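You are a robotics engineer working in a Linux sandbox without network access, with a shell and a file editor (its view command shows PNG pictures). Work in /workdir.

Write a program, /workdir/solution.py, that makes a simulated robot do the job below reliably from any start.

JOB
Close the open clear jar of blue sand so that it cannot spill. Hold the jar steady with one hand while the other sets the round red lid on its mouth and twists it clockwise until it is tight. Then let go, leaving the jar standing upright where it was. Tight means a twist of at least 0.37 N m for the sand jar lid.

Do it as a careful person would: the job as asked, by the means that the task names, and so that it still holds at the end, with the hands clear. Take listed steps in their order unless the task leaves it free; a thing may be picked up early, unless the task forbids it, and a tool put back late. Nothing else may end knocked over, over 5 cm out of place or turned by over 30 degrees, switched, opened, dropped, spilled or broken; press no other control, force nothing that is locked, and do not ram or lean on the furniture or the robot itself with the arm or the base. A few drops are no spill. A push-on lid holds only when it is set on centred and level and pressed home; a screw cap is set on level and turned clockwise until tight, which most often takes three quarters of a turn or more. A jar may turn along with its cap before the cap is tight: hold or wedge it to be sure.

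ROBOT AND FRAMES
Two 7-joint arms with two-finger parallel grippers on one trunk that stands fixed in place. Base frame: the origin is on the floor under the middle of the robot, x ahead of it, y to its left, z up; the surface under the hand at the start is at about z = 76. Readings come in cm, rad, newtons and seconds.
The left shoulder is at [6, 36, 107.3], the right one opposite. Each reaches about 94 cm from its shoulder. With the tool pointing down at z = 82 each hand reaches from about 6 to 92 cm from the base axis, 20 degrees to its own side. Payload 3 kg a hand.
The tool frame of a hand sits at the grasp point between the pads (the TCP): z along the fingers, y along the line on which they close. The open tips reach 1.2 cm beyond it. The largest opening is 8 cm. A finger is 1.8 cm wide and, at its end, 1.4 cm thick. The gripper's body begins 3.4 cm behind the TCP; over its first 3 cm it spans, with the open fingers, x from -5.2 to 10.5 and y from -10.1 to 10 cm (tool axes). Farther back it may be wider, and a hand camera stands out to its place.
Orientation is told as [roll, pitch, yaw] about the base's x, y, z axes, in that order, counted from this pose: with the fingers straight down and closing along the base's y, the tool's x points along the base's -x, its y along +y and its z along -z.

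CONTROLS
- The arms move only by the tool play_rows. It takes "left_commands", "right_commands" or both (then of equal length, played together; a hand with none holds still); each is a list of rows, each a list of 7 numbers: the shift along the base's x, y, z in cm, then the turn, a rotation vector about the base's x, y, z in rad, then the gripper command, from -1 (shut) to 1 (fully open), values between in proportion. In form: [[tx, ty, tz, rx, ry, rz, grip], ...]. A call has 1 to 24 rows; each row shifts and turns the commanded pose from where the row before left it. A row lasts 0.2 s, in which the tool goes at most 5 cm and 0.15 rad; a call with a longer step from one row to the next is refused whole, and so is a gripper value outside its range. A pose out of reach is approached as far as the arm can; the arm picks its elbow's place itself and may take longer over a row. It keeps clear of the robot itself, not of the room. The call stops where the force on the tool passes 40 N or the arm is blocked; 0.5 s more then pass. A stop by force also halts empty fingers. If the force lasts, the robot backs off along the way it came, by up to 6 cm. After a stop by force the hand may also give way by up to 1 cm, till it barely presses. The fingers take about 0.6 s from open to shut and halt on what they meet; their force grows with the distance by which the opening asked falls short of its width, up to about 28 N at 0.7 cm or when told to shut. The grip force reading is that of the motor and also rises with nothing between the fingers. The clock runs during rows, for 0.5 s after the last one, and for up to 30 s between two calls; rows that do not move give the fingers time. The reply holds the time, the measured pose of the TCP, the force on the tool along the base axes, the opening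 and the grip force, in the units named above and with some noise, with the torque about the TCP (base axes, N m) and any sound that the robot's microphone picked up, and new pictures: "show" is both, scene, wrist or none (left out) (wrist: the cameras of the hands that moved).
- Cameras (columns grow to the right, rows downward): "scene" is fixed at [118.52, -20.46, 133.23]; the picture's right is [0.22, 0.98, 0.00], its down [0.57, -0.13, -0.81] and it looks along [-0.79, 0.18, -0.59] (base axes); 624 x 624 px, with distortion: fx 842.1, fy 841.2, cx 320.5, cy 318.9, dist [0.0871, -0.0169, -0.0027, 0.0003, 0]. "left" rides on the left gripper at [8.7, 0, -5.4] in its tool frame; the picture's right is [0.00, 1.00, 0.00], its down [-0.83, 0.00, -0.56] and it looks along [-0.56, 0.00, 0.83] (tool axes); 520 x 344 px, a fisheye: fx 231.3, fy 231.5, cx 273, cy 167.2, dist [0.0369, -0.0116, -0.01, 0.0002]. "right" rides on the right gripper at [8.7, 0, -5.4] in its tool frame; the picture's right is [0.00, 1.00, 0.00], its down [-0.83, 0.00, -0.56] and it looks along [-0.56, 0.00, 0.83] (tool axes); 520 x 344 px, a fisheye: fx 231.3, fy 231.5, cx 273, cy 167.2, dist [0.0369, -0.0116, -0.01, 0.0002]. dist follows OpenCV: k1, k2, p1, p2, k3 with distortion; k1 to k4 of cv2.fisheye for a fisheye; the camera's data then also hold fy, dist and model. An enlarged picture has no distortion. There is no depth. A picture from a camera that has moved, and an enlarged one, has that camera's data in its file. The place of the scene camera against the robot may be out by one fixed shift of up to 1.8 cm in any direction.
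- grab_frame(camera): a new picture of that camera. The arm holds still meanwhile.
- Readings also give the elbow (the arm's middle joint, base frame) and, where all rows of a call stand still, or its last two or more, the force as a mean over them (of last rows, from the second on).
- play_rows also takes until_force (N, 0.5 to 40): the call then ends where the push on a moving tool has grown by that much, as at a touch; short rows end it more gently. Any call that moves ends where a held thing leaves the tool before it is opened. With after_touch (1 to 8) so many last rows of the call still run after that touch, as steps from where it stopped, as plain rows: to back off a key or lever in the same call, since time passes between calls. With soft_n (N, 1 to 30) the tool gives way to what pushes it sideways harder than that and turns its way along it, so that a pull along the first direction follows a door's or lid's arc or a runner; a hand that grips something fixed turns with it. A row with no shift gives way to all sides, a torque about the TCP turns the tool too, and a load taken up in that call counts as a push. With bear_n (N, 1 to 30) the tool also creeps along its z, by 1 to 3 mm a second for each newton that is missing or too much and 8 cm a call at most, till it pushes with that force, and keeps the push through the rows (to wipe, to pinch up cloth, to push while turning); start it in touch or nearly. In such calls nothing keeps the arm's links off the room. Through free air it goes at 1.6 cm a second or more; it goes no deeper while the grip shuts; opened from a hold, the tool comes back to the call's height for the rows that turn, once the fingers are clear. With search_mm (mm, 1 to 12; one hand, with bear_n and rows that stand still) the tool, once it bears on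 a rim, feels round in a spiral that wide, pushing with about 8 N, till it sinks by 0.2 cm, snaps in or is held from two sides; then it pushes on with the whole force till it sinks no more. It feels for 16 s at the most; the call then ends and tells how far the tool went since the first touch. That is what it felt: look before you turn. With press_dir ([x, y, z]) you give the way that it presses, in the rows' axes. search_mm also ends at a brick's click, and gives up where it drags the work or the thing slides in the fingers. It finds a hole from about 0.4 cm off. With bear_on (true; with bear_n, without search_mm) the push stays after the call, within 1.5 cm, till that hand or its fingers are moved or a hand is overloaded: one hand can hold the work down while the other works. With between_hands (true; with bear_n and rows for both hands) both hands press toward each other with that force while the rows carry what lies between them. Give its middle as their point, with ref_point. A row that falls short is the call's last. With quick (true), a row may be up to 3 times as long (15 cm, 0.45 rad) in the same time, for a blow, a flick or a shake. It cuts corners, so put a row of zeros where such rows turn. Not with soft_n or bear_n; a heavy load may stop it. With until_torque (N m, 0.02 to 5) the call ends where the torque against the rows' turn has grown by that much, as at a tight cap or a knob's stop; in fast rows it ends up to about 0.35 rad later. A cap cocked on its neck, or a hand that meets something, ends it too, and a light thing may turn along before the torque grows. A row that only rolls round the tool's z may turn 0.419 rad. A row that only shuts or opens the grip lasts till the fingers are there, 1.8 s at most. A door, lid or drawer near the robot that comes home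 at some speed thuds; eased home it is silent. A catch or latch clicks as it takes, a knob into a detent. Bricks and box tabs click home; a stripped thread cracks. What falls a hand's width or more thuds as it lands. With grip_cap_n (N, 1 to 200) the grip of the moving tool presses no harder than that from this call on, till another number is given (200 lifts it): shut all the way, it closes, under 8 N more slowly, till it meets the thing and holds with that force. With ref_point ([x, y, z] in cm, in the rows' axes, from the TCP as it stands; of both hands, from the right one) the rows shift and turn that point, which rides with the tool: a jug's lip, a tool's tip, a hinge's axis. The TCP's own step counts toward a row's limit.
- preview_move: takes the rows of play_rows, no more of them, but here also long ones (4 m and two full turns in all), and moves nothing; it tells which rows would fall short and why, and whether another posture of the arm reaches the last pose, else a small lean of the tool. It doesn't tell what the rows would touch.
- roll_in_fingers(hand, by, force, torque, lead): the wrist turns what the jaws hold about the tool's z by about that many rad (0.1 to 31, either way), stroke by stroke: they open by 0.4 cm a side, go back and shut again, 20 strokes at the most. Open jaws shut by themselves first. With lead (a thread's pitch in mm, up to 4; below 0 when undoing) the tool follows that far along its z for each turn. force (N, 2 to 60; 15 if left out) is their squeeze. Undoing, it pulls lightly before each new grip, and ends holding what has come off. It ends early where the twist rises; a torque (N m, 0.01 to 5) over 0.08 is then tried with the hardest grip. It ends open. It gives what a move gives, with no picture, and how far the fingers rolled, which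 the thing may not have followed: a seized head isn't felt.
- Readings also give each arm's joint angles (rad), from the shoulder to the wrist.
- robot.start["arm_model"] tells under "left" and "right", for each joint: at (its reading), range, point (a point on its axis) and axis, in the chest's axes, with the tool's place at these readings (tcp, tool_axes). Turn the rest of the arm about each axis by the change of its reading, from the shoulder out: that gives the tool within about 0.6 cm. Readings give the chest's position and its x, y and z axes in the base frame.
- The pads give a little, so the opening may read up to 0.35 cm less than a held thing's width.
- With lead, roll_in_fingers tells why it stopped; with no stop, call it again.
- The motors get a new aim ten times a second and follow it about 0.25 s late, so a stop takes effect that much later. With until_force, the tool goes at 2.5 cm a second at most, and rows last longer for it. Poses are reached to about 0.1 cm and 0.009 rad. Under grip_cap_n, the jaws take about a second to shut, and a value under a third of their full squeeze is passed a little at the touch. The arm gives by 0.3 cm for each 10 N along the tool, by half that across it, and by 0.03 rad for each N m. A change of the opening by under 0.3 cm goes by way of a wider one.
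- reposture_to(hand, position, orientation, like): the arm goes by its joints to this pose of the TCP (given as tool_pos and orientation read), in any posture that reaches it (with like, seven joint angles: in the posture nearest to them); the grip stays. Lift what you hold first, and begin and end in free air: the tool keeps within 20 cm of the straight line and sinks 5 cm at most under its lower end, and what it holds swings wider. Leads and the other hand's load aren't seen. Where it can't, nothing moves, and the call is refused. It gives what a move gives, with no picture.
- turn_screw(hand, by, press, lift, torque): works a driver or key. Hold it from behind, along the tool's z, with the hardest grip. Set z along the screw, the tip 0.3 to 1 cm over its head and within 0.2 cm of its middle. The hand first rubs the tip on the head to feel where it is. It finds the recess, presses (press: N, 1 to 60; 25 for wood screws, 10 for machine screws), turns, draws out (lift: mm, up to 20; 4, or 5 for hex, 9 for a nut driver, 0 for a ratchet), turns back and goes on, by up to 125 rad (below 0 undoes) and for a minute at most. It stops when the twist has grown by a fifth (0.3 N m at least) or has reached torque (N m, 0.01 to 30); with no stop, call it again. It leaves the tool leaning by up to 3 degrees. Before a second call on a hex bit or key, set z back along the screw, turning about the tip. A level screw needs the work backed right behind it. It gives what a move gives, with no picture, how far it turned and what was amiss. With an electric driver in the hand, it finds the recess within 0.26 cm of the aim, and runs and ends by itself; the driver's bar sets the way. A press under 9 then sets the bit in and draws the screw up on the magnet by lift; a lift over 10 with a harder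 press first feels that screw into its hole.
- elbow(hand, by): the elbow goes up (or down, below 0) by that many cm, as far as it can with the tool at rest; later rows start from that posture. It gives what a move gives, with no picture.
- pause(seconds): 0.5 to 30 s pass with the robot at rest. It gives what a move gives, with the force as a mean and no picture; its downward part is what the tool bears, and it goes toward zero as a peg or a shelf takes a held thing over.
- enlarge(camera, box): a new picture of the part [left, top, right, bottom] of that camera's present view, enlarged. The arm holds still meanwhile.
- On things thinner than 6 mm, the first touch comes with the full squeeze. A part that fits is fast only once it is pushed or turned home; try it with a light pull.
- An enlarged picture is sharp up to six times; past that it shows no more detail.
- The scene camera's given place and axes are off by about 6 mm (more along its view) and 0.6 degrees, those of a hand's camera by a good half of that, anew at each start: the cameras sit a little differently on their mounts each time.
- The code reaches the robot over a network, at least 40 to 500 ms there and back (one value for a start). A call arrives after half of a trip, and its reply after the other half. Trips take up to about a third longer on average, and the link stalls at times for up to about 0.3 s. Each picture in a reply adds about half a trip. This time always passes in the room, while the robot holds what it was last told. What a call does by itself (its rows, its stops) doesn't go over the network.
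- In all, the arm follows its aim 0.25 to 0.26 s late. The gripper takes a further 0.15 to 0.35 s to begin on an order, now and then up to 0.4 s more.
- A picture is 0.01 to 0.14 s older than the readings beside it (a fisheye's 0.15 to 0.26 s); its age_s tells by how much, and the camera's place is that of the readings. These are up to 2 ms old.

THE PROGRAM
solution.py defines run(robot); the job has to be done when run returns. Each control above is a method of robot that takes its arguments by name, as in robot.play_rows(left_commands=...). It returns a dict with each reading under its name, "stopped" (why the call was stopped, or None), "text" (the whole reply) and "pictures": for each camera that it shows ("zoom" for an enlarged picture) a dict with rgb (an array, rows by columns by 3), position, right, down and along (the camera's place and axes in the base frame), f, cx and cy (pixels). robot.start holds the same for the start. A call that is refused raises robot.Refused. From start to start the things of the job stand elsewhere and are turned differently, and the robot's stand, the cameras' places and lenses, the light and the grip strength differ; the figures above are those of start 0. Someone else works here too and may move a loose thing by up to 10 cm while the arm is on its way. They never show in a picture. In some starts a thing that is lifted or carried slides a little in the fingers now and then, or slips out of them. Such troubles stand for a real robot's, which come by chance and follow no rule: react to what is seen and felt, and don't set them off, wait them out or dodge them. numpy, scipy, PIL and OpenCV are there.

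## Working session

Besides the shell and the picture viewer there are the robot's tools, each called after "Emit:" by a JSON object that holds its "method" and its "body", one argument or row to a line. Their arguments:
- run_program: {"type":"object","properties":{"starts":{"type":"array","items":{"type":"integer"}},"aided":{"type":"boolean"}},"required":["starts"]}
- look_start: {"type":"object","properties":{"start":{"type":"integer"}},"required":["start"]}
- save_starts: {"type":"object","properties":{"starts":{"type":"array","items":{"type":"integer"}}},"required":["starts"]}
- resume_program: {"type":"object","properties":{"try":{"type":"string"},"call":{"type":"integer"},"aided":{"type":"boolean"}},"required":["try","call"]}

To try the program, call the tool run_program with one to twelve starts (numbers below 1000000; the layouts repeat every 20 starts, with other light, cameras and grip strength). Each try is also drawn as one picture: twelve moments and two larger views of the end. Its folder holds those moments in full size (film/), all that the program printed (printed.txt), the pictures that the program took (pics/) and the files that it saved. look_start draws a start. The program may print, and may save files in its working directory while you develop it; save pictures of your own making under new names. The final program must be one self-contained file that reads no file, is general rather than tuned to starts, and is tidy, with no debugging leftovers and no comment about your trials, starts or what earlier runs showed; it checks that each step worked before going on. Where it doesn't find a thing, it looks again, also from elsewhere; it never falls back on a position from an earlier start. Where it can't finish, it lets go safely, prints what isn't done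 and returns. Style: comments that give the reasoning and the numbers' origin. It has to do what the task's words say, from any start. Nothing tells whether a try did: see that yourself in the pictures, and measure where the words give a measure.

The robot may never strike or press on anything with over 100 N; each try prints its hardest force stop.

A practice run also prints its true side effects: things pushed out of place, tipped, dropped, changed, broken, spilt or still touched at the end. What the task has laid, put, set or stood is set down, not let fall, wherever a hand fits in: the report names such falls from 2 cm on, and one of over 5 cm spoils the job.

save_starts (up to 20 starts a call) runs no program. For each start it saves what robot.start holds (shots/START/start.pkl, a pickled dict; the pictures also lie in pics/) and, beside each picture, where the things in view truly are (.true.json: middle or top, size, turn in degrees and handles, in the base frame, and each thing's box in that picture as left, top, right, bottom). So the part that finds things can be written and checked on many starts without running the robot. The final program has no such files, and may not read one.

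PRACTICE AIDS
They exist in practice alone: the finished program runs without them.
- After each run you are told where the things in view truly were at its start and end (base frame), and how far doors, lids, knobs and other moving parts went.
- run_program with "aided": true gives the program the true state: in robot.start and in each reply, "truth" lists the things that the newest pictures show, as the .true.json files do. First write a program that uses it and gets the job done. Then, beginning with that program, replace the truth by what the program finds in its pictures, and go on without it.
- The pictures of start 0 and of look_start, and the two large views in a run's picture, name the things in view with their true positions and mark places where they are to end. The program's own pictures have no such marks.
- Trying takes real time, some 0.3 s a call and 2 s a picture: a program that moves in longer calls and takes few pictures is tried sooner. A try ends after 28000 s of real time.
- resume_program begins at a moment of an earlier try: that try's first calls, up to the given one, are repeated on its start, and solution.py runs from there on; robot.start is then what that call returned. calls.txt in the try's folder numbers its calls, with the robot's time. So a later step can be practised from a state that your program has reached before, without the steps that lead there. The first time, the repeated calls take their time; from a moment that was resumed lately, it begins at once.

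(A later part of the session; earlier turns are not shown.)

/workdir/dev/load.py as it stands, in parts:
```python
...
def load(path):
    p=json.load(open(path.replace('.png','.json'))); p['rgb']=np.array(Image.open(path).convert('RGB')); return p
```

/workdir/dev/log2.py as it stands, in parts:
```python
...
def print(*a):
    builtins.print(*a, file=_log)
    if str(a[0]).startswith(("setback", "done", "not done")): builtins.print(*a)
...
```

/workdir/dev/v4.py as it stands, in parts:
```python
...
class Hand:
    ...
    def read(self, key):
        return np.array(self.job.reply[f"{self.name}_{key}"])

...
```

```bash
cd /workdir && sed -n 420,1100p dev/v4.py
```

```text
                return None
            hand.go(np.r_[self.lid[:2], z], until_force=GUARD)
        pose = fit_lid(hand.look(), self.lid, UP)
        if pose is None:
            hand.rise(HIGH_Z)
        return pose

    def grip_lid(self):
        hand = self.capper
        for _ in range(4):
            if (pose := self.hover_over_lid()) is not None:
                break
        else:
            raise Setback("the lid could not be made out from close by")
        self.lid = pose[0]
        hand.go(np.r_[self.lid[:2], hand.place[2]])
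        if hand.feel(self.lid + (LID_DEPTH if self.lid_on_jar else -0.2) * UP, step=0.3):
            if hand.place[2] > self.lid[2] + 1.5:
                raise Setback("a finger landed on the lid")
            hand.go(np.r_[self.lid[:2], hand.place[2] + 0.2])
        hand.set_grip(-1.0)
        self.in_hand = hand.axes.T @ (self.lid - hand.place), hand.axes.T @ UP
        self.check_lid_in_hand()

    def check_lid_in_hand(self):
        hand = self.capper
        if not hand.holding:
            raise Setback("the lid is not in the fingers")
        pose = fit_lid(hand.look(), *self.held_lid())
        if pose is not None:
            self.in_hand = hand.axes.T @ (pose[0] - hand.place), hand.axes.T @ pose[1]

    def held_lid(self):
        hand = self.capper
        return hand.place + hand.axes @ self.in_hand[0], hand.axes @ self.in_hand[1]

    def pick_lid(self):
        hand = self.capper
        self.grip_lid()
        hand.go(hand.place + 2 * UP, step=0.5)
        hand.wait_aside(CLEAR_Z)
        self.check_lid_in_hand()

    def heading(self, spot):
        return bearing(spot - self.holder.shoulder) - self.holder.side * 0.55

    def approach_jar(self):
        hand = self.holder
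        axes = pointing_level(self.heading(self.jar))
        ahead = axes[:2, 2]
        hand.go(np.r_[self.jar - 13 * ahead, HIGH_Z], axes)
        for back, z in ((12, TABLE + 13), (11, HOLD_Z), (6.5, HOLD_Z), (6.5, HOLD_Z)):
            view = hand.look()
            sand = find_sand(view)
            if sand is None:
                raise Setback("the jar is no longer before the hand")
            jar, _ = fit_jar(view, sand, 0.6)
            moved, self.jar = distance(jar, self.jar) > 2.5, jar
            if moved:
                hand.rise(HIGH_Z)
                return False
            hand.go(np.r_[self.jar - back * ahead, z], until_force=GUARD)
        hand.go(np.r_[self.jar - HOLD_SHORT * ahead, HOLD_Z], step=0.5, until_force=GUARD)
        return True

    def hold_jar(self):
        if not any(self.approach_jar() for _ in range(4)):
            raise Setback("the jar does not stay put")
        self.grip_jar()
        if self.home is None:
            self.home = self.jar

    def grip_jar(self):
        hand = self.holder
        hand.set_grip(-1.0)
        if not hand.holding:
            raise Setback("the jar is not in the fingers")
        self.mouth = np.r_[(hand.place + HOLD_SHORT * hand.axes[:, 2])[:2], TABLE + JAR_H]
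        if not self.lid_on_jar:
            mouth, score = fit_mouth(hand.look(), self.mouth)
            self.mouth = mouth if score > 0.3 else self.mouth
        self.jar = self.mouth[:2]

    def carry_jar(self, spot):
        hand = self.holder
        axes = pointing_level(self.heading(spot))
        tcp = spot + (axes @ hand.axes.T @ np.r_[hand.place[:2] - self.jar, 0])[:2]
        hand.go(np.r_[hand.place[:2], HOLD_Z + 0.6], step=0.2)
        hand.go(np.r_[tcp, HOLD_Z + 0.6], axes, step=1.0, turn=0.03)
        self.jar = spot
        self.set_jar_down()
        hand.go(np.r_[tcp, HOLD_Z])

    def set_jar_down(self):
        hand = self.holder
        if hand.holding and hand.place[2] > HOLD_Z + 0.2:
            hand.feel(np.r_[hand.place[:2], HOLD_Z - 0.2], step=0.15, force=3)
        hand.set_grip(1.0)

    def bring_jar_in_reach(self):
        if distance(self.jar, self.capper.shoulder) <= TOP_REACH:
            return
        line = np.linspace(self.jar, (62, 0), 60)
        self.carry_jar(next(spot for spot in line if distance(spot, self.capper.shoulder) < TOP_REACH - 1))
        self.grip_jar()

    def lid_at_mouth(self, expected):
        pose = fit_lid(self.holder.look(), expected, UP)
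        if pose is None:
            raise Setback("the lid is not to be seen at the jar's mouth")
        return pose

    def bring_lid_over_mouth(self):
        hand = self.capper
        self.check_lid_in_hand()
        x, _, z = self.in_hand[1]
        axes = pointing_down(bearing(self.holder.axes[:, 2]) + SEAT_YAW, np.clip(np.arctan2(-x, -z), -0.1, 0.45))
        offset = axes @ self.in_hand[0]
        hand.go(np.r_[self.jar - offset[:2], CLEAR_Z], axes)
        hand.go(np.r_[self.jar, LID_ON_RIM + 0.8] - offset, until_force=GUARD)

    def seat_lid(self):
        hand = self.capper

        def rise_above_seat():
            centre, _ = self.lid_at_mouth(self.held_lid()[0])
            return centre - self.mouth - (LID_SEATED - TABLE - JAR_H) * UP

        for _ in range(3):
            off = rise_above_seat()
            if off[2] < 0.35:
                break
            self.turned = 0.0
            seat = hand.place - off
            hand.feel(np.r_[hand.place[:2], seat[2] + 1.4])
            hand.go(np.r_[seat[:2], hand.place[2]])
            if not hand.feel(seat - 0.6 * UP) or not hand.holding:
                raise Setback("the lid did not meet the jar")
            self.lid_on_jar = True
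            if hand.place[2] > seat[2] + 0.25:
                hand.play([STILL] * 3, bear_n=8, search_mm=6)
                hand.resync()
        else:
            raise Setback("the lid does not go over the neck")
        self.lid = self.held_lid()[0]

    def regrip_lid(self, pivot, yaw):
        hand = self.capper
        hand.set_grip(1.0)
        hand.go(pivot, pointing_down(bearing(-hand.axes[:, 0]), LEAN), turn=0.1)
        hand.go(pivot, pointing_down(yaw, LEAN))
        centre, axis = self.lid_at_mouth(pivot - LID_DEPTH * UP)
        if axis[2] < np.cos(0.06):
            raise Setback("the lid sits askew")
        hand.set_grip(-1.0)
        if not hand.holding:
            raise Setback("the lid is not in the fingers")

    def twist_lid(self):
        hand = self.capper
        first, last = bearing(self.holder.axes[:, 2]) + np.array(STROKE)
        pivot, yaw = self.lid + LID_DEPTH * UP, last
        torque = strained = 0.0
        while torque < TIGHT and not (strained > 0.4 and torque > ENOUGH):
            if self.turned > 10 or strained > 0.6:
                raise Setback("the lid turns without getting tight")
            if yaw - last < 0.03:
                yaw = first
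                self.regrip_lid(pivot, yaw)
            angle = min(yaw - last, 0.225 if torque < 0.17 else 0.07 if torque < 0.42 else 0.03)
            yaw, pivot = yaw - angle, pivot - LEAD * angle * UP
            self.turned += angle
            strained += angle * (torque > 0.3)
            if not hand.play(hand.rows_to(pivot, pointing_down(yaw, LEAN), turn=0.08) + [STILL] * 2):
                raise Setback(f"the twist was stopped ({self.reply['stopped']})")
            pivot = pivot + np.clip(0.02 * hand.read("mean force"), -0.1, 0.1)
            torque = (hand.read("moment")[2] - self.holder.read("moment")[2]) / 2
        hand.set_grip(1.0)
        self.lid, axis = self.lid_at_mouth(pivot - LID_DEPTH * UP)
        if self.turned < np.pi or axis[2] < np.cos(0.06):
            raise Setback("the lid jammed before it was down")
        self.tightness = torque

    def withdraw_capper(self):
        hand = self.capper
        if hand.grip < 0 and (self.lid_on_jar or not hand.holding):
            hand.set_grip(1.0)
        hand.wait_aside(CLEAR_Z if hand.holding else HIGH_Z)

    def withdraw_holder(self):
        hand = self.holder
        if hand.grip < 0:
            self.set_jar_down()
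        if hand.place[2] < HIGH_Z - 1 and distance(hand.place, self.jar) < 8:
            hand.go(hand.place - 11 * np.r_[hand.axes[:2, 2], 0], step=1)

    def close_jar(self):
        self.survey()
        if not self.lid_on_jar and not self.capper.holding:
            self.pick_lid()
        self.hold_jar()
        if self.tightness is None:
            self.bring_jar_in_reach()
            if self.capper.holding:
                self.bring_lid_over_mouth()
            else:
                self.lid = np.r_[self.jar, self.lid[2]]
                self.grip_lid()
            self.seat_lid()
            self.twist_lid()
            self.withdraw_capper()
        if distance(self.jar, self.home) > 0.5:
            self.carry_jar(self.home)
        self.withdraw_holder()
        pose = fit_lid(self.holder.look(), np.r_[self.home, self.lid[2]], UP)
        if pose is None or distance(pose[0], self.home) > 1.5:
            raise Setback("the closed jar is not to be seen at its place")
        self.holder.wait_aside()

    def clear_hands(self):
        for step in (self.withdraw_capper, self.withdraw_holder, self.holder.wait_aside):
            try:
                step()
            except Setback as setback:
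                print("setback while clearing the hands:", setback)


def run(robot):
    job = Job(robot)
    for _ in range(4):
        try:
            job.close_jar()
            print(f"done: the lid is tight at {job.tightness:.2f} N m")
            return
        except Setback as setback:
            print("setback:", setback)
            job.clear_hands()
    print("not done")
```

```bash
cd /workdir && cat dev/log2.py dev/summ.py dev/ev.sh; ls runs runs/016* | head -60
```

```text
# ======== dev-only logger ========
np.set_printoptions(precision=2, suppress=True, linewidth=220)
_S = {"job": None, "T": {}}
import builtins
_log = open("log.txt", "w", buffering=1)
def print(*a):
    builtins.print(*a, file=_log)
    if str(a[0]).startswith(("setback", "done", "not done")): builtins.print(*a)
def _truth():
    t = _S["job"].reply.get("truth") if _S["job"] else None
    if t is None: return {}
    t = t["things"] if isinstance(t, dict) else t
    return {x["name"]: x for x in t}
def _LJ():
    T = _truth()
    return [np.array(T[n]["centre"]) if n in T else np.full(3, np.nan) for n in ("sand jar lid", "jar of blue sand")]
def _fmt():
    T = _truth()
    return " ".join(f"{k}{T[n]['centre']}y{T[n]['yaw']:.0f}t{T[n]['tilt']}" for k, n in (("L", "sand jar lid"), ("J", "jar of blue sand")) if n in T)
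def _t(): return f"t={_S['job'].reply['clock']:.0f}"
def _wrap(owner, name, after=None, before=None):
    get = (lambda: globals()[name]) if owner is None else (lambda: getattr(owner, name))
    try: f = get()
    except (KeyError, AttributeError): return
    def g(*a, **k):
        if before: before(*a)
        r = f(*a, **k)
        if after: after(r, *a)
        return r
    globals().__setitem__(name, g) if owner is None else setattr(owner, name, g)
def _play(r, h, rows):
    p = h.job.reply; o = h.job.holder if h is h.job.capper else h.job.capper
    ex = [l[:160] for l in p["text"].split("\n") if not l.startswith(("left", "right", "chest", "clock", "stopped"))]
    mf = p.get(h.name + "_mean force")
    print(f"  . t={p['clock']:.1f} {h.name[0]} p={h.read('tool_pos')} F={h.read('contact_force') if mf is None else np.array(mf)} M={h.read('moment')} oM={o.read('moment')[2]} w={h.read('gripper_width')} g={h.read('grasp_force')} q={h.read('joint angles')}", (p["stopped"] or "")[:140], ex or "")
_wrap(Hand, "play", _play)
_wrap(Job, "__init__", before=lambda j, r: (_S.__setitem__("job", j), setattr(j, "reply", r.start)))
def _lid(r, v):
    print("LID", _t(), None if r is None else (r, r - _LJ()[0]), _fmt())
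def _sand(r, v):
    print("SAND", _t(), None if r is None else (r, r - _LJ()[1][:2]))
def _jar(r, v, *a):
    print("JAR", _t(), r[0], r[0] - _LJ()[1][:2], round(float(r[1]), 2), _fmt())
import pickle
_fits = []
def _fit(r, v, *a):
    _fits.append((v.origin, v.axes, a, _LJ()[0]))
    pickle.dump(_fits, open("fits.pkl", "wb"))
    h = _S["job"].capper
    if r is None: print("FIT", _t(), None, _fmt()); return
    print("FIT", _t(), r[0], "err", r[0] - _LJ()[0], "inhand", h.axes.T @ (r[0] - h.place), "tilt", np.degrees(r[1])[:2], "w", h.read("gripper_width"), _fmt())
def _mouth(r, v, *a):
    print("MOUTH", _t(), r[0], r[0] - _LJ()[1] - [0, 0, 5.4], round(float(r[1]), 2), "inhand", _S["job"].holder.axes.T @ (r[0] - _S["job"].holder.place), _fmt())
_wrap(None, "fit_mouth", _mouth)
_wrap(None, "find_lid", _lid); _wrap(None, "find_sand", _sand); _wrap(None, "fit_jar", _jar); _wrap(None, "fit_lid", _fit)
for _n in [n for n in vars(Job) if not n.startswith("_") and n not in ("scene", "views", "heading", "stroke", "held_lid", "yaw_for_lid", "lid_at_mouth", "axes_for_lid", "check_lid_in_hand", "set_jar_down") and callable(getattr(Job, n))]:
    _wrap(Job, _n, before=lambda j, *a, _n=_n: print("==", _n, _t(), *[x for x in a if isinstance(x, np.ndarray)]))
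import sys,glob,re,numpy as np
for d in sorted(glob.glob(f'/workdir/runs/{sys.argv[1]}_*'),key=lambda d:int(d.split('start')[1])):
    L=open(d+'/log.txt').read()
    ev=[]
    # jumps of true lid / jar before they are first gripped
    pos={'L':None,'J':None}; done={'L':False,'J':False}
    for l in L.split('\n'):
        if l.startswith('== grip_jar'): done['J']=True
        if ' l p=' in l and re.search(r'w=7\.[0-6]',l): done['L']=True
        for k in 'LJ':
            m=re.search(k+r'\[([-0-9., ]+)\]y',l)
            if m:
                p=np.array(eval(m.group(1)))
                if pos[k] is not None and not done[k] and np.linalg.norm(p-pos[k])>0.6: ev.append(f"{k} moved {pos[k][:2]}->{p[:2]} {re.search(r't=[0-9]+',l).group(0)}")
                pos[k]=p
    g=max([float(x) for x in re.findall(r'g=([0-9.]+)',L)] or [0])
    steps=[l[3:].split()[0] for l in L.split('\n') if l.startswith('== ')]
    F=max(np.linalg.norm([float(x) for x in f.replace(',',' ').split()]) for f in re.findall(r'F=\[([^]]*)\]',L))
    ms=[l for l in L.split('\n') if l.startswith(('setback','done','not done'))]
    pre=L.split('== twist_lid')[0]
    ih=re.findall(r'inhand (\[[^]]*\]) tilt (\[[^]]*\]) w ([0-9.]+)',pre.split('== seat_lid')[0])[1:]
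    print(d.split('/')[-1],f'grip {g:.0f} maxF {F:.0f} search {L.count("it sank")}',f"hover {steps.count('hover_over_lid')} appr {steps.count('approach_jar')} nofit {len(re.findall(r'FIT t=[0-9]+ None',L))}",*ev,'| depth',*[x[0].strip('[]').split()[2] for x in ih],'|',*[m[:90] for m in ms])
#!/bin/bash
# usage: ev.sh dir before after  : log lines round each setback
sed -E 's/ q=\[[^]]*\]//; s/ g=[0-9.]+//; s/ oM=[-0-9.]+//; s/array//g; s/ M=\[[^]]*\]//; s/ +/ /g; s/stopped in row [0-9]+ \((left|right) hand\)/STOP/g; s/the force on the tool changed by as much.*/touch/; s/; the commanded.*//' $1/log.txt | grep -v '^SAND' | grep -B$2 -A$3 '^setback' | cut -c1-170
runs:
002_start5
003_start5
004_start5
005_start5
006_start5
007_start5
008_start5
009_start5
010_start5
011_start0
012_start0
013_start0
014_start0
015_start1
015_start10
015_start12
015_start18
015_start2
015_start9
016_start21
016_start23
016_start24
016_start25
016_start26
016_start27
016_start28
016_start31
016_start33
016_start34
016_start35
016_start37

runs/016_start21:
calls.txt
film
film.png
fits.pkl
log.txt
pics
printed.txt
solution.py

runs/016_start23:
calls.txt
film
film.png
fits.pkl
log.txt
pics
printed.txt
solution.py

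runs/016_start24:
calls.txt
film
film.png
fits.pkl
log.txt
pics
```

```bash
cd /workdir && bash dev/ev.sh runs/016_start23 16 6; echo; grep -n -A8 "== regrip_lid" runs/016_start23/log.txt | head -14 | cut -c1-420; grep -n "regrip\|play_rows" runs/016_start23/calls.txt | sed -n 30,50p | cut -c1-250
```

```text
 . t=72.0 l p=[66.43 -8.3 92.09] F=[-0.3 -0.8 -1. ] w=7.4 
 . t=74.0 l p=[66.6 -8.24 89.11] F=[-0.9 -0.2 0.9] w=7.4 
== seat_lid t=74
 . t=74.9 r p=[65.88 -8.89 81.58] F=[ 0.05 -0.31 -0.27] w=7.4 
FIT t=75 [66.4 -8.36 88.54] err [-0.1 -0.06 0.14] inhand [ 0.22 -0.02 0.56] tilt [-0.47 -1.02] w 7.4 L[66.5, -8.3, 88.4]y-61t0 J[66.4, -8.2, 81.4]y-175t0
 . t=76.3 l p=[66.77 -8.21 88.88] F=[-0.5 0.3 -0.8] w=7.4 
 . t=77.2 l p=[66.69 -8.07 88.97] F=[ 0.4 0.2 -1.2] w=7.4 
 . t=79.4 l p=[66.6 -8.06 88.09] F=[-0.6 0.1 0.4] w=7.4 STOP: touch
 . t=97.2 l p=[66.36 -8.38 87.43] F=[-0.97 0.4 7.47] w=7.4 ['the left tool went since the first touch: [-0.25, -0.25, -0.15]']
 . t=98.1 r p=[65.76 -9.17 81.59] F=[-4.52 -6.1 2.1 ] w=7.4 
FIT t=98 [66.14 -8.53 86.79] err [-0.06 -0.03 -0.01] inhand [ 0.25 -0.02 0.61] tilt [-1.06 -1.14] w 7.4 L[66.2, -8.5, 86.8]y-61t0 J[66.2, -8.4, 81.4]y-175t0
== twist_lid t=98
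== regrip_lid t=98 [66.28 -8.42 87.42]
 . t=100.6 l p=[66.4 -8.22 87.43] F=[-0.07 0.6 0.02] w=8.02 
 . t=102.1 l p=[65.72 -8.95 87.03] F=[0. 2.3 0.9] w=8.02 
 . t=103.8 l p=[65.71 -9.02 86.87] F=[0. 0.3 0.8] w=8.02 
setback: the left hand fell short of its goal
== clear_hands t=104
== withdraw_capper t=104
 . t=105.6 l p=[65.72 -8.92 96.05] F=[ 0.3 0.9 -0.4] w=8.02 
 . t=108.8 l p=[52. 24.09 96.2 ] F=[-0.8 -0.2 0.2] w=8.02 
== withdraw_holder t=109
 . t=109.9 r p=[65.87 -8.9 81.57] F=[0.19 0.22 0. ] w=7.98 

81:== regrip_lid t=98 [66.28 -8.42 87.42]
82-  . t=100.6 l p=[66.4  -8.22 87.43] F=[-0.07  0.6   0.02] M=[-0.01 -0.01 -0.02] oM=0.01 w=8.02 g=0.0 q=[ 0.59  0.85  0.07  1.29 -0.07  1.    1.21]  
83-  . t=102.1 l p=[65.72 -8.95 87.03] F=[0.  2.3 0.9] M=[0.07 0.01 0.01] oM=-0.01 w=8.02 g=0.1 q=[0.49 0.94 0.17 1.14 0.07 1.17 1.09]  
84-  . t=103.8 l p=[65.71 -9.02 86.87] F=[0.  0.3 0.8] M=[ 0.02  0.01 -0.01] oM=0.01 w=8.02 g=0.0 q=[0.55 0.83 0.07 1.37 0.22 0.9  1.69]  
85-setback: the left hand fell short of its goal
86-== clear_hands t=104
87-== withdraw_capper t=104
88-  . t=105.6 l p=[65.72 -8.92 96.05] F=[ 0.3  0.9 -0.4] M=[-0.04  0.03  0.01] oM=-0.02 w=8.02 g=0.1 q=[0.55 0.71 0.07 1.34 0.21 1.05 1.72]  
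89-  . t=108.8 l p=[52.   24.09 96.2 ] F=[-0.8 -0.2  0.2] M=[ 0.01 -0.03  0.02] oM=0.0 w=8.02 g=0.1 q=[ 0.23 -0.06  0.02  2.45  0.01  0.75  0.24]  
--
143:== regrip_lid t=165 [66.46 -8.12 87.43]
144-  . t=166.9 l p=[66.53 -8.15 87.46] F=[ 0.07 -0.3  -0.04] M=[ 0.01 -0.01  0.03] oM=0.01 w=8.0 g=0.1 q=[ 0.57  0.86  0.08  1.28 -0.08  1.01  1.2 ]  
145-  . t=168.3 l p=[66.55 -8.12 87.63] F=[ 0.2 -0.5 -0.2] M=[-0.01  0.   -0.04] oM=0.01 w=8.0 g=0.1 q=[0.48 0.94 0.17 1.13 0.06 1.17 1.09]  
146-  . t=170.2 l p=[66.45 -8.14 87.59] F=[0.2 0.  1. ] M=[-0.03 -0.04  0.03] oM=-0.04 w=8.0 g=0.1 q=[0.54 0.82 0.07 1.36 0.2  0.91 1.7 ]  
30:30 60.5 s play_rows
31:31 62.8 s play_rows
32:32 64.1 s play_rows
33:33 65.1 s play_rows
34:34 66.4 s play_rows
35:35 67.4 s play_rows
36:36 68.7 s play_rows
37:37 72.0 s play_rows
38:38 74.0 s play_rows
39:39 74.9 s play_rows
40:40 76.3 s play_rows
41:41 77.2 s play_rows
42:42 79.4 s play_rows
43:43 97.2 s play_rows
44:44 98.1 s play_rows
45:45 100.6 s play_rows
46:46 102.1 s play_rows
47:47 103.8 s play_rows
48:48 105.6 s play_rows
49:49 108.8 s play_rows
50:50 109.9 s play_rows
```

```bash
cd /workdir && cat dev/kin.py; sed -n 1,60p runs/016_start23/calls.txt | cut -c1-200
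```

```text
import numpy as np, pickle
from scipy.spatial.transform import Rotation as Rot
DOWN=np.diag([-1.,1.,-1.])
def rot(axis,a):
    x,y,z=axis; K=np.array([[0,-z,y],[z,0,-x],[-y,x,0]])
    return np.eye(3)+np.sin(a)*K+(1-np.cos(a))*K@K
class Arm:
    def __init__(s,start,hand):
        m=start['arm_model'][hand]
        c=np.array(start['chest position']);A=np.array(start['chest axes']).T
        s.at=np.array(m['at']);s.rng=np.array(m['range'])
        s.pt=np.array(m['point'])@A.T+c
        s.ax=np.array(m['axis'])@A.T; s.ax/=np.linalg.norm(s.ax,axis=1)[:,None]
        s.tcp=A@np.array(m['tcp'])+c; s.R=A@np.array(m['tool_axes']).T
    def fk(s,q):
        R=np.eye(3);t=np.zeros(3);P=[];X=[]
        for p,a,d in zip(s.pt,s.ax,q-s.at):
            P.append(R@p+t);X.append(R@a)
            Q=rot(a,d); t=t+R@(p-Q@p); R=R@Q
        return R@s.tcp+t,R@s.R,np.array(P),np.array(X)
    def ik(s,p,R,q,it=100,margin=0.05):
        q=q.copy()
        for _ in range(it):
            p0,R0,P,X=s.fk(q)
            e=np.r_[(p-p0)/30,Rot.from_matrix(R@R0.T).as_rotvec()]
            if np.linalg.norm(e)<1e-3: return q
            J=np.vstack([np.cross(X,p0-P).T/30,X.T])
            dq=J.T@np.linalg.solve(J@J.T+1e-3*np.eye(6),e)
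            dq*=min(1,0.4/np.abs(dq).max())
            q=np.clip(q+dq,s.rng[:,0]+margin,s.rng[:,1]-margin)
        return None
def side(az,pitch):
    z=np.array([np.cos(az)*np.cos(pitch),np.sin(az)*np.cos(pitch),-np.sin(pitch)])
    x=np.array([np.cos(az)*np.sin(pitch),np.sin(az)*np.sin(pitch),np.cos(pitch)])
    return np.column_stack([x,np.cross(z,x),z])
1 1.4 s play_rows
2 3.9 s play_rows
3 4.8 s play_rows
4 10.6 s play_rows
5 11.6 s play_rows
6 14.3 s play_rows
7 15.2 s play_rows
8 16.4 s play_rows
9 19.4 s play_rows
10 20.4 s play_rows
11 22.2 s play_rows
12 23.2 s play_rows
13 24.9 s play_rows
14 27.1 s play_rows
15 29.5 s play_rows
16 30.4 s play_rows
17 34.9 s play_rows
18 35.9 s play_rows
19 40.0 s play_rows
20 41.0 s play_rows
21 44.9 s play_rows
22 45.9 s play_rows
23 48.6 s play_rows
24 49.6 s play_rows
25 50.7 s play_rows
26 53.8 s play_rows
27 55.7 s play_rows
28 56.7 s play_rows
29 58.6 s play_rows
30 60.5 s play_rows
31 62.8 s play_rows
32 64.1 s play_rows
33 65.1 s play_rows
34 66.4 s play_rows
35 67.4 s play_rows
36 68.7 s play_rows
37 72.0 s play_rows
38 74.0 s play_rows
39 74.9 s play_rows
40 76.3 s play_rows
41 77.2 s play_rows
42 79.4 s play_rows
43 97.2 s play_rows
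44 98.1 s play_rows
45 100.6 s play_rows
46 102.1 s play_rows
47 103.8 s play_rows
48 105.6 s play_rows
49 108.8 s play_rows
50 109.9 s play_rows
51 113.1 s play_rows
52 115.5 s play_rows
53 119.9 s play_rows
54 120.9 s play_rows
55 125.5 s play_rows
56 126.4 s play_rows
57 130.2 s play_rows
58 131.2 s play_rows
59 135.1 s play_rows
60 136.0 s play_rows
```

```bash
cd /workdir && cat > dev/t11.py <<'E'
import json,glob,numpy as np
for s in range(20):
    f=glob.glob(f'shots/{s}/pics/*scene*.true.json')[0]
    t=json.load(open(f)); t=t['things'] if isinstance(t,dict) else t
    T={x['name']:x for x in t}
    L=np.array(T['sand jar lid']['centre'][:2]);J=np.array(T['jar of blue sand']['centre'][:2])
    print(s,'L',L,'J',J,'L-left %.0f L-right %.0f J-left %.0f J-right %.0f d %.1f'%(np.linalg.norm(L-[6,36]),np.linalg.norm(L-[6,-36]),np.linalg.norm(J-[6,36]),np.linalg.norm(J-[6,-36]),np.linalg.norm(L-J)), len(T))
E
python3 dev/t11.py; grep -B7 -A3 "^setback" runs/016_start24/log.txt | grep -v "^SAND" | cut -c1-150 | head -60
```

```text
0 L [70.  5.] J [77.  -5.4] L-left 71 L-right 76 J-left 82 J-right 77 d 12.5 4
1 L [50. 15.] J [ 71.4 -15.4] L-left 49 L-right 67 J-left 83 J-right 69 d 37.2 3
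2 L [70.  0.] J [ 77.1 -14.9] L-left 73 L-right 73 J-left 87 J-right 74 d 16.5 4
3 L [65.  5.] J [ 68.5 -13. ] L-left 67 L-right 72 J-left 79 J-right 67 d 18.3 3
4 L [70.  5.] J [ 74.1 -23. ] L-left 71 L-right 76 J-left 90 J-right 69 d 28.3 3
5 L [70.  5.] J [ 61. -10.] L-left 71 L-right 76 J-left 72 J-right 61 d 17.5 3
6 L [65.  5.] J [75.7 -7.1] L-left 67 L-right 72 J-left 82 J-right 75 d 16.2 3
7 L [65.  0.] J [ 72.8 -22.2] L-left 69 L-right 69 J-left 89 J-right 68 d 23.5 2
8 L [70.  5.] J [82.3  2.8] L-left 71 L-right 76 J-left 83 J-right 86 d 12.5 4
9 L [65.  5.] J [ 80.6 -25.9] L-left 67 L-right 72 J-left 97 J-right 75 d 34.6 3
10 L [70. 10.] J [80.2  6.5] L-left 69 L-right 79 J-left 80 J-right 86 d 10.8 4
11 L [70.  5.] J [ 80.6 -15.6] L-left 71 L-right 76 J-left 91 J-right 77 d 23.2 3
12 L [70. 10.] J [81.8 10.2] L-left 69 L-right 79 J-left 80 J-right 89 d 11.8 5
13 L [70.  5.] J [ 70.8 -22.8] L-left 71 L-right 76 J-left 88 J-right 66 d 27.8 3
14 L [65.  0.] J [76.4 -8.7] L-left 69 L-right 69 J-left 83 J-right 76 d 14.3 4
15 L [65. 10.] J [56.7 -5. ] L-left 64 L-right 75 J-left 65 J-right 59 d 17.1 5
16 L [65.  5.] J [ 73.1 -16.8] L-left 67 L-right 72 J-left 85 J-right 70 d 23.3 3
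17 L [75. 10.] J [83.6 -2.5] L-left 74 L-right 83 J-left 87 J-right 85 d 15.2 3
18 L [70.  5.] J [86.3 -4.2] L-left 71 L-right 76 J-left 90 J-right 86 d 18.7 4
19 L [65.  5.] J [ 70.8 -12.5] L-left 67 L-right 72 J-left 81 J-right 69 d 18.4 4
  . t=63.6 r p=[65.85 -8.57 81.54] F=[-0.35  0.15  0.05] M=[ 0.01 -0.04  0.01] oM=0.03 w=7.41 g=22.9 q=[0.2  0.77 0.04 2.04 2.35 1.29 0.21]  
  . t=64.5 r p=[65.85 -8.57 81.54] F=[-0.08  0.11 -0.16] M=[-0.02 -0.06  0.  ] oM=0.03 w=7.41 g=22.4 q=[0.2  0.77 0.04 2.04 2.35 1.29 0.21]  
MOUTH t=64 [66.12 -8.08 86.85] [0.02 0.12 0.05] 0.8 inhand [5.3  0.04 0.25] L[51.8, 24.0, 91.3]y-87t0 J[66.1, -8.2, 81.4]y31t0
== bring_lid_over_mouth t=64
  . t=65.5 l p=[51.9  23.94 92.06] F=[ 0.13 -0.13 -0.13] M=[0.01 0.02 0.02] oM=0.03 w=7.4 g=22.9 q=[ 0.19  0.03  0.07  2.47 -0.    0.64  0.26]  
FIT t=66 [51.89 23.95 91.33] err [ 0.09 -0.05  0.03] inhand [0.07 0.01 0.71] tilt [0.28 0.13] w 7.4 L[51.8, 24.0, 91.3]y-87t0 J[66.1, -8.2, 81.4]y31t0
  . t=67.9 l p=[59.89  5.54 91.88] F=[ 0.6 -2.  -0.8] M=[ 0.19  0.07 -0.03] oM=0.09 w=0.0 g=18.8 q=[ 0.39  0.39  0.13  1.94 -0.06  0.81  0.87] stopped
setback: the left hand was stopped (stopped in row 9 (left hand): the held thing left the tool; the commanded pose is now the measured one)
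== clear_hands t=68
== withdraw_capper t=68
  . t=69.5 l p=[59.86  5.89 92.02] F=[-0.2   0.3   0.04] M=[ 0.   -0.01 -0.02] oM=-0.02 w=8.0 g=0.1 q=[ 0.39  0.39  0.12  1.94 -0.07  0.82  0.87]  
--
LID t=93 (array([55.48, 16.11, 76.71]), array([-0.02,  0.01,  0.01])) L[55.5, 16.1, 76.7]y-65t0 J[66.1, -8.1, 81.4]y31t0
  . t=95.1 l p=[55.41 16.38 80.18] F=[-0.5 -0.2  1.1] M=[ 0.01  0.   -0.02] oM=-0.04 w=8.0 g=0.1 q=[ 0.29  0.44  0.08  2.27 -0.09  0.43  0.47]  
  . t=96.0 l p=[55.41 16.39 80.15] F=[-0.16  0.41 -0.15] M=[ 0.03 -0.01  0.02] oM=0.02 w=8.0 g=0.1 q=[ 0.29  0.44  0.08  2.27 -0.09  0.43  0.47]  
FIT t=96 [55.57 16.12 76.63] err [ 0.07  0.02 -0.07] inhand [-0.09 -0.28  3.49] tilt [-0.19  0.43] w 8.0 L[55.5, 16.1, 76.7]y-65t0 J[66.1, -8.1, 81.4]
  . t=96.9 l p=[55.51 16.43 80.37] F=[-0.3 -0.1 -0.5] M=[ 0.01 -0.01  0.  ] oM=-0.01 w=8.0 g=0.1 q=[ 0.29  0.44  0.08  2.27 -0.09  0.43  0.47]  
  . t=99.3 l p=[55.5  16.44 78.33] F=[-1.4 -0.6 -0.1] M=[-0.01  0.01  0.01] oM=0.01 w=8.0 g=0.0 q=[ 0.29  0.49  0.07  2.26 -0.09  0.4   0.47] stopped 
setback: a finger landed on the lid
== clear_hands t=99
== withdraw_capper t=99
  . t=101.8 l p=[55.52 16.41 96.02] F=[-0.1  0.5 -0.5] M=[-0.04  0.   -0.02] oM=0.01 w=8.0 g=0.0 q=[ 0.26  0.1   0.11  2.25 -0.02  0.79  0.42]  
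```

View /workdir/start0/pics/000_scene.png

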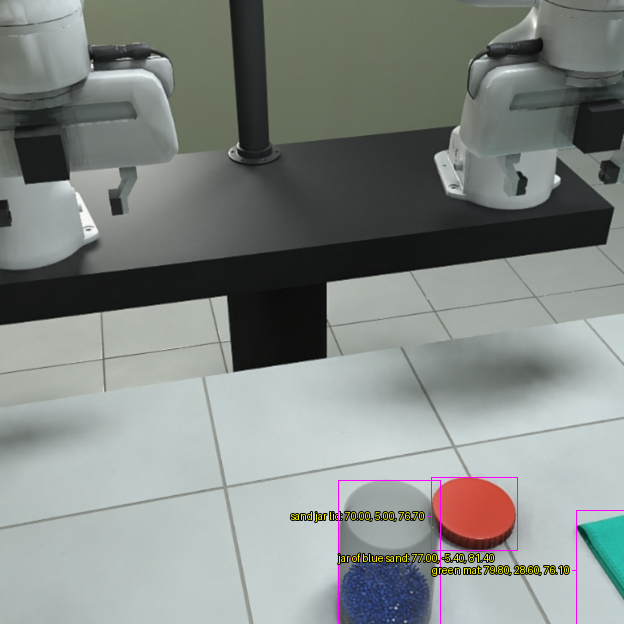

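```bash
cd /workdir && cp solution.py dev/sol_v4log.py && cat > solution.py <<'E'
import numpy as np
def run(robot):
    def show(tag, r):
        print(tag, r["clock"], r["left_tool_pos"], r["left_orientation"], r["left_contact_force"], r["right_contact_force"], r["left_gripper_width"], r["stopped"])
    show("start", robot.start)
    r = robot.play_rows(left_commands=[[0,0,0,0,0,0,-1]]*3, bear_n=8); show("bear", r)
    print([l for l in r["text"].split("\n") if not l.startswith(("left_", "right_", "chest"))])
    r = robot.play_rows(left_commands=[[0,0,0,0,0,0,-1]]*3, bear_n=8, search_mm=6); show("search", r)
    print([l for l in r["text"].split("\n") if not l.startswith(("left_", "right_", "chest"))])
    r = robot.play_rows(left_commands=[[0,0,0,0,0,0,-1]]*3); show("still", r)
    r = robot.play_rows(left_commands=[[0,0,0.01,0,0,0,-1]], until_force=1.0); show("tiny", r)
    r = robot.play_rows(left_commands=[[0,0,0,0,0,0,1]]); show("open", r)
    r = robot.play_rows(left_commands=[[0,0,0.01,0,0,0,1]]); show("tiny", r)
    r = robot.play_rows(left_commands=[[0,0,0.5,0,0,0,1]]); show("up.5", r)
E
```

```text
(no output)
```

Emit:
{"method": "resume_program", "body": {
  "try": "016_start23",
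  "call": 42,
  "aided": true
}}

```text
start 23: the program ran to its end; ended at 104 s after 7 calls; force stops 0; side effects: sand jar is still touched; picture: runs/017_start23/film.png
truly, at the start (base frame, cm): sand jar lid middle [65.0, 5.0, 76.7], turned -90.0 degrees; jar of blue sand middle [68.5, -13.0, 81.4], turned -180.0 degrees; green mat middle [74.8, 28.6, 76.1], its own corners [[82.3, 13.5, 76.1], [81.4, 43.5, 76.1], [80.8, 43.8, 76.3], [81.8, 13.8, 76.3]], 52% lying open
truly, at the end (base frame, cm): sand jar lid middle [66.1, -8.0, 86.7], turned -61.0 degrees; jar of blue sand middle [66.1, -8.0, 81.4], turned -175.0 degrees; green mat middle [74.8, 28.6, 76.1], its own corners [[82.3, 13.5, 76.1], [81.4, 43.5, 76.1], [80.8, 43.8, 76.3], [81.8, 13.8, 76.3]], 52% lying open; clear bag middle [106.6, 0.1, 83.0], its own corners [[111.5, 7.0, 83.0], [102.1, 7.3, 83.0], [101.7, -6.3, 83.0], [111.1, -6.6, 83.0]], 100% lying open; clear bag middle [108.2, -2.6, 82.9], its own corners [[101.0, 1.7, 82.9], [101.5, -7.7, 82.9], [115.0, -7.0, 82.9], [114.5, 2.4, 82.9]], 100% lying open; clear bag middle [108.2, -2.6, 82.9], its own corners [[100.9, 1.6, 82.9], [101.5, -7.8, 82.9], [115.1, -6.8, 82.9], [114.5, 2.5, 82.9]], 100% lying open; pack of clear bags middle [107.7, 2.3, 82.6], turned -87.0 degrees; pack of clear bags middle [107.7, 2.3, 82.1], turned -87.0 degrees; pack of clear bags middle [107.7, 2.3, 81.6], turned -87.0 degrees; pack of clear bags middle [107.7, 2.3, 81.1], turned -87.0 degrees; pack of clear bags middle [107.7, 2.3, 80.6], turned -87.0 degrees; pack of clear bags middle [107.7, 2.3, 80.1], turned -87.0 degrees; pack of clear bags middle [107.7, 2.3, 79.6], turned -87.0 degrees; bag tub middle [107.7, 2.6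, 81.0], turned -87.0 degrees; pack of clear bags middle [107.7, 2.3, 79.1], turned -87.0 degrees; pack of clear bags middle [107.7, 2.3, 78.6], turned -87.0 degrees
start 79.4 [66.6, -8.05, 88.09] [0.002, 0.005, 0.52] [0.1, -0.4, 0.6] [0.0, 0.5, 0.4] 7.39 stopped in row 7 (left hand): the force on the tool changed by as much as was asked; the commanded pose now lies on the row's line, as far along as the tool got
bear 81.0 [66.6, -8.09, 87.59] [-0.002, 0.0, 0.527] [-1.7, 0.2, 3.9] [2.9, 0.0, -0.5] 7.39 None
['clock: 81.0', "left joints allow a turn about the tool's z of: [5.236, -1.047]"]
search 98.1 [66.24, -7.93, 87.44] [-0.009, -0.005, 0.541] [6.8, -3.4, 4.8] [-4.2, 1.2, 1.0] 7.39 None
['clock: 98.1', "left joints allow a turn about the tool's z of: [5.236, -1.047]", 'the left tool went since the first touch: [-0.33, 0.19, -0.12]']
still 99.5 [66.23, -7.9, 87.44] [-0.007, -0.005, 0.541] [6.0, -1.1, 6.7] [-4.0, 1.1, 0.4] 7.39 None
tiny 100.4 [66.23, -7.89, 87.44] [-0.007, -0.005, 0.541] [-1.0, 0.1, 0.4] [0.0, -0.8, -0.8] 7.39 stopped in row 1 (left hand): the force on the tool changed by as much as was asked; the commanded pose now lies on the row's line, as far along as the tool got
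open 101.7 [66.23, -7.89, 87.44] [-0.007, -0.005, 0.541] [-0.6, 0.2, 0.1] [0.7, 0.1, 0.0] 7.99 None
tiny 102.7 [66.23, -7.89, 87.44] [-0.007, -0.005, 0.541] [0.3, 0.0, 0.2] [0.8, 0.1, -0.6] 7.99 None
up.5 103.6 [66.22, -7.89, 87.9] [-0.007, -0.005, 0.541] [-0.2, 0.3, 0.1] [-0.3, -0.3, -0.4] 7.99 None
```

```bash
cd /workdir && cat dev/load.py dev/t9.py; python3 - <<'E'
import pickle,numpy as np,re,glob
for s in range(20):
    p=pickle.load(open(f'/workdir/shots/{s}/start.pkl','rb'))
    print(s,p['left_tool_pos'],p['right_tool_pos'],p['left_orientation'],p['chest position'],p['arm_model']['left']['point'][1])
print(p.keys())
for d in sorted(glob.glob('/workdir/runs/016_*')):
    L=open(d+'/log.txt').read()
    print(d[-7:],L.count('== regrip_lid'),re.findall(r'L\[[^]]*\]y(-?\d+)t\d+ J\[[^]]*\]y(-?\d+)',L.split('== twist_lid')[-1])[::50], re.findall(r'L\[([^]]*)\]y(-?\d+)t\d+ J\[[^]]*\]y(-?\d+)',L.split('== twist_lid')[-1].split('== withdraw_capper')[0])[-1])
E
```

```text
import json, numpy as np
from PIL import Image
def load(path):
    p=json.load(open(path.replace('.png','.json'))); p['rgb']=np.array(Image.open(path).convert('RGB')); return p
import sys; sys.path.insert(0,'dev')
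from kin import *
np.set_printoptions(precision=2,suppress=True,linewidth=200)
st=pickle.load(open('shots/0/start.pkl','rb')); A=Arm(st,'left'); B=Arm(st,'right')
print(A.rng.T)
def down(yaw,lean=0): return rot([0,0,1],yaw)@rot([0,1,0],lean)@DOWN
S=np.array([6,36.]); SR=np.array([6,-36.])
for j in [(50,-10),(56,-5),(61,-10),(70,0),(75,5),(78,10),(66,-10),(58,-19),(60,15),(45,0)]:
    j=np.array(j,float); bl=np.arctan2(*(j-S)[::-1]); h=np.arctan2(*(j-SR)[::-1])+0.55
    out=[]
    for phi in(-0.7,-0.3,0.1,0.3,0.5):
        q=A.ik(np.r_[j,87.3],down(h+phi,0.22),np.array([0.5,0.85,0.03,1.2,0,1.05,1.5]),margin=0.0)
        out.append('   x    ' if q is None else f'{q[3]:.2f}/{q[6]:.2f}')
    print(j,round(np.linalg.norm(j-S)),'h-bl',round(h-bl,2),out)
print('far lid: max distance by lean (camera outward), elbow joint')
for lean in(0,0.2,0.4,0.6):
    for z in (77.4,96):
        b=-0.5; last=None; q=np.array([0.5,0.85,0.03,1.2,0,1.05,-2.3])
        for d in np.arange(70,100,0.5):
            q=A.ik(np.r_[S+d*np.array([np.cos(b),np.sin(b)]),z],down(b-np.pi,lean),q,margin=0.03)
            if q is None: break
            last=d,q
        print(lean,z,last)
0 [53.47, 17.97, 100.46] [51.51, -26.57, 102.07] [0.0, 0.001, 0.0] [0.01, 0.01, 107.31] [6.0, 36.0, 0.0]
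1 [50.45, 16.79, 108.31] [49.57, -30.41, 109.46] [0.0, 0.001, 0.0] [0.01, 0.0, 107.28] [6.0, 36.0, 0.0]
2 [50.65, 12.57, 100.52] [55.75, -28.07, 101.45] [0.0, 0.0, 0.0] [-0.01, -0.01, 107.31] [6.0, 36.0, 0.0]
3 [67.2, 17.11, 109.57] [53.74, -26.42, 105.12] [0.0, 0.0, 0.0] [-0.0, -0.0, 107.29] [6.0, 36.0, 0.0]
4 [60.83, 14.33, 103.81] [54.84, -39.4, 105.22] [0.0, 0.0, 0.0] [-0.02, 0.0, 107.3] [6.0, 36.0, 0.0]
5 [66.75, 19.98, 103.37] [61.04, -29.4, 100.65] [0.0, 0.0, 0.0] [0.0, 0.02, 107.3] [6.0, 36.0, 0.0]
6 [54.05, 19.17, 101.13] [46.09, -24.69, 109.63] [0.0, 0.0, 0.0] [-0.01, 0.01, 107.29] [6.0, 36.0, 0.0]
7 [40.58, 6.22, 108.81] [45.01, -26.97, 101.13] [0.0, 0.0, 0.0] [-0.0, -0.02, 107.29] [6.0, 36.0, 0.0]
8 [55.73, 28.2, 103.78] [63.3, -21.92, 106.64] [0.0, 0.0, 0.0] [0.0, -0.01, 107.3] [6.0, 36.0, 0.0]
9 [54.71, 14.8, 103.02] [49.12, -32.74, 110.66] [0.0, 0.0, 0.0] [-0.02, 0.0, 107.31] [6.0, 36.0, 0.0]
10 [57.12, 33.36, 102.32] [50.53, -15.64, 104.1] [0.0, 0.0, 0.0] [0.0, -0.01, 107.3] [6.0, 36.0, 0.0]
11 [53.79, 17.53, 103.92] [54.53, -26.26, 101.63] [0.0, 0.0, 0.0] [-0.01, 0.01, 107.28] [6.0, 36.0, 0.0]
12 [56.36, 40.27, 103.33] [66.66, -15.23, 100.71] [0.0, 0.0, 0.0] [0.0, 0.02, 107.29] [6.0, 36.0, 0.0]
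13 [52.47, 13.33, 107.1] [46.73, -30.15, 107.62] [0.0, 0.0, 0.0] [-0.01, -0.01, 107.3] [6.0, 36.0, 0.0]
14 [53.67, 21.99, 99.93] [53.55, -32.65, 100.45] [0.0, 0.0, 0.0] [0.0, -0.02, 107.31] [6.0, 36.0, 0.0]
15 [59.72, 30.66, 103.08] [47.33, -21.77, 102.41] [0.0, 0.0, 0.0] [0.01, 0.0, 107.3] [6.0, 36.0, 0.0]
16 [51.69, 13.65, 109.92] [57.02, -37.9, 100.46] [0.0, 0.0, 0.0] [0.01, -0.01, 107.3] [6.0, 36.0, 0.0]
17 [61.64, 24.44, 104.75] [51.61, -17.61, 102.78] [0.0, 0.0, 0.0] [0.03, 0.02, 107.29] [6.0, 36.0, 0.0]
18 [55.0, 26.58, 100.88] [58.78, -27.23, 107.04] [0.0, 0.0, 0.0] [0.02, -0.01, 107.29] [6.0, 36.0, 0.0]
19 [65.5, 20.58, 105.58] [47.36, -24.24, 100.93] [0.0, 0.0, 0.0] [0.01, 0.0, 107.29] [6.0, 36.0, 0.0]
dict_keys(['stopped', 'text', 'clock', 'left_tool_pos', 'left_orientation', 'left_contact_force', 'left_moment', 'left_gripper_width', 'left_grasp_force', 'left_joint angles', 'left_elbow', 'right_tool_pos', 'right_orientation', 'right_contact_force', 'right_moment', 'right_gripper_width', 'right_grasp_force', 'right_joint angles', 'right_elbow', 'chest position', 'chest axes', 'pictures', 'arm_model'])
start21 6 [('-50', '57')] ('66.7, -7.8, 86.5', '46', '57')
start23 7 [('-59', '-175')] ('66.5, -8.2, 86.5', '37', '-175')
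start24 6 [('-37', '31')] ('66.0, -8.1, 86.5', '63', '31')
start25 6 [('7', '-93')] ('61.4, -10.0, 86.5', '105', '-94')
start26 6 [('-58', '36')] ('69.5, -3.6, 86.4', '41', '36')
start27 6 [('-63', '-30')] ('66.3, -8.3, 86.4', '36', '-29')
start28 6 [('-33', '-11')] ('72.1, 1.5, 86.5', '66', '-11')
start31 6 [('-50', '71')] ('68.3, -5.3, 86.5', '49', '71')
start33 6 [('-58', '153')] ('65.4, -9.3, 86.4', '39', '153')
start34 6 [('-68', '-168')] ('69.1, -4.1, 86.5', '28', '-171')
start35 6 [('-53', '-90')] ('56.6, -5.0, 86.5', '47', '-90')
start37 6 [('-48', '125')] ('70.8, -1.1, 86.5', '53', '125')
```

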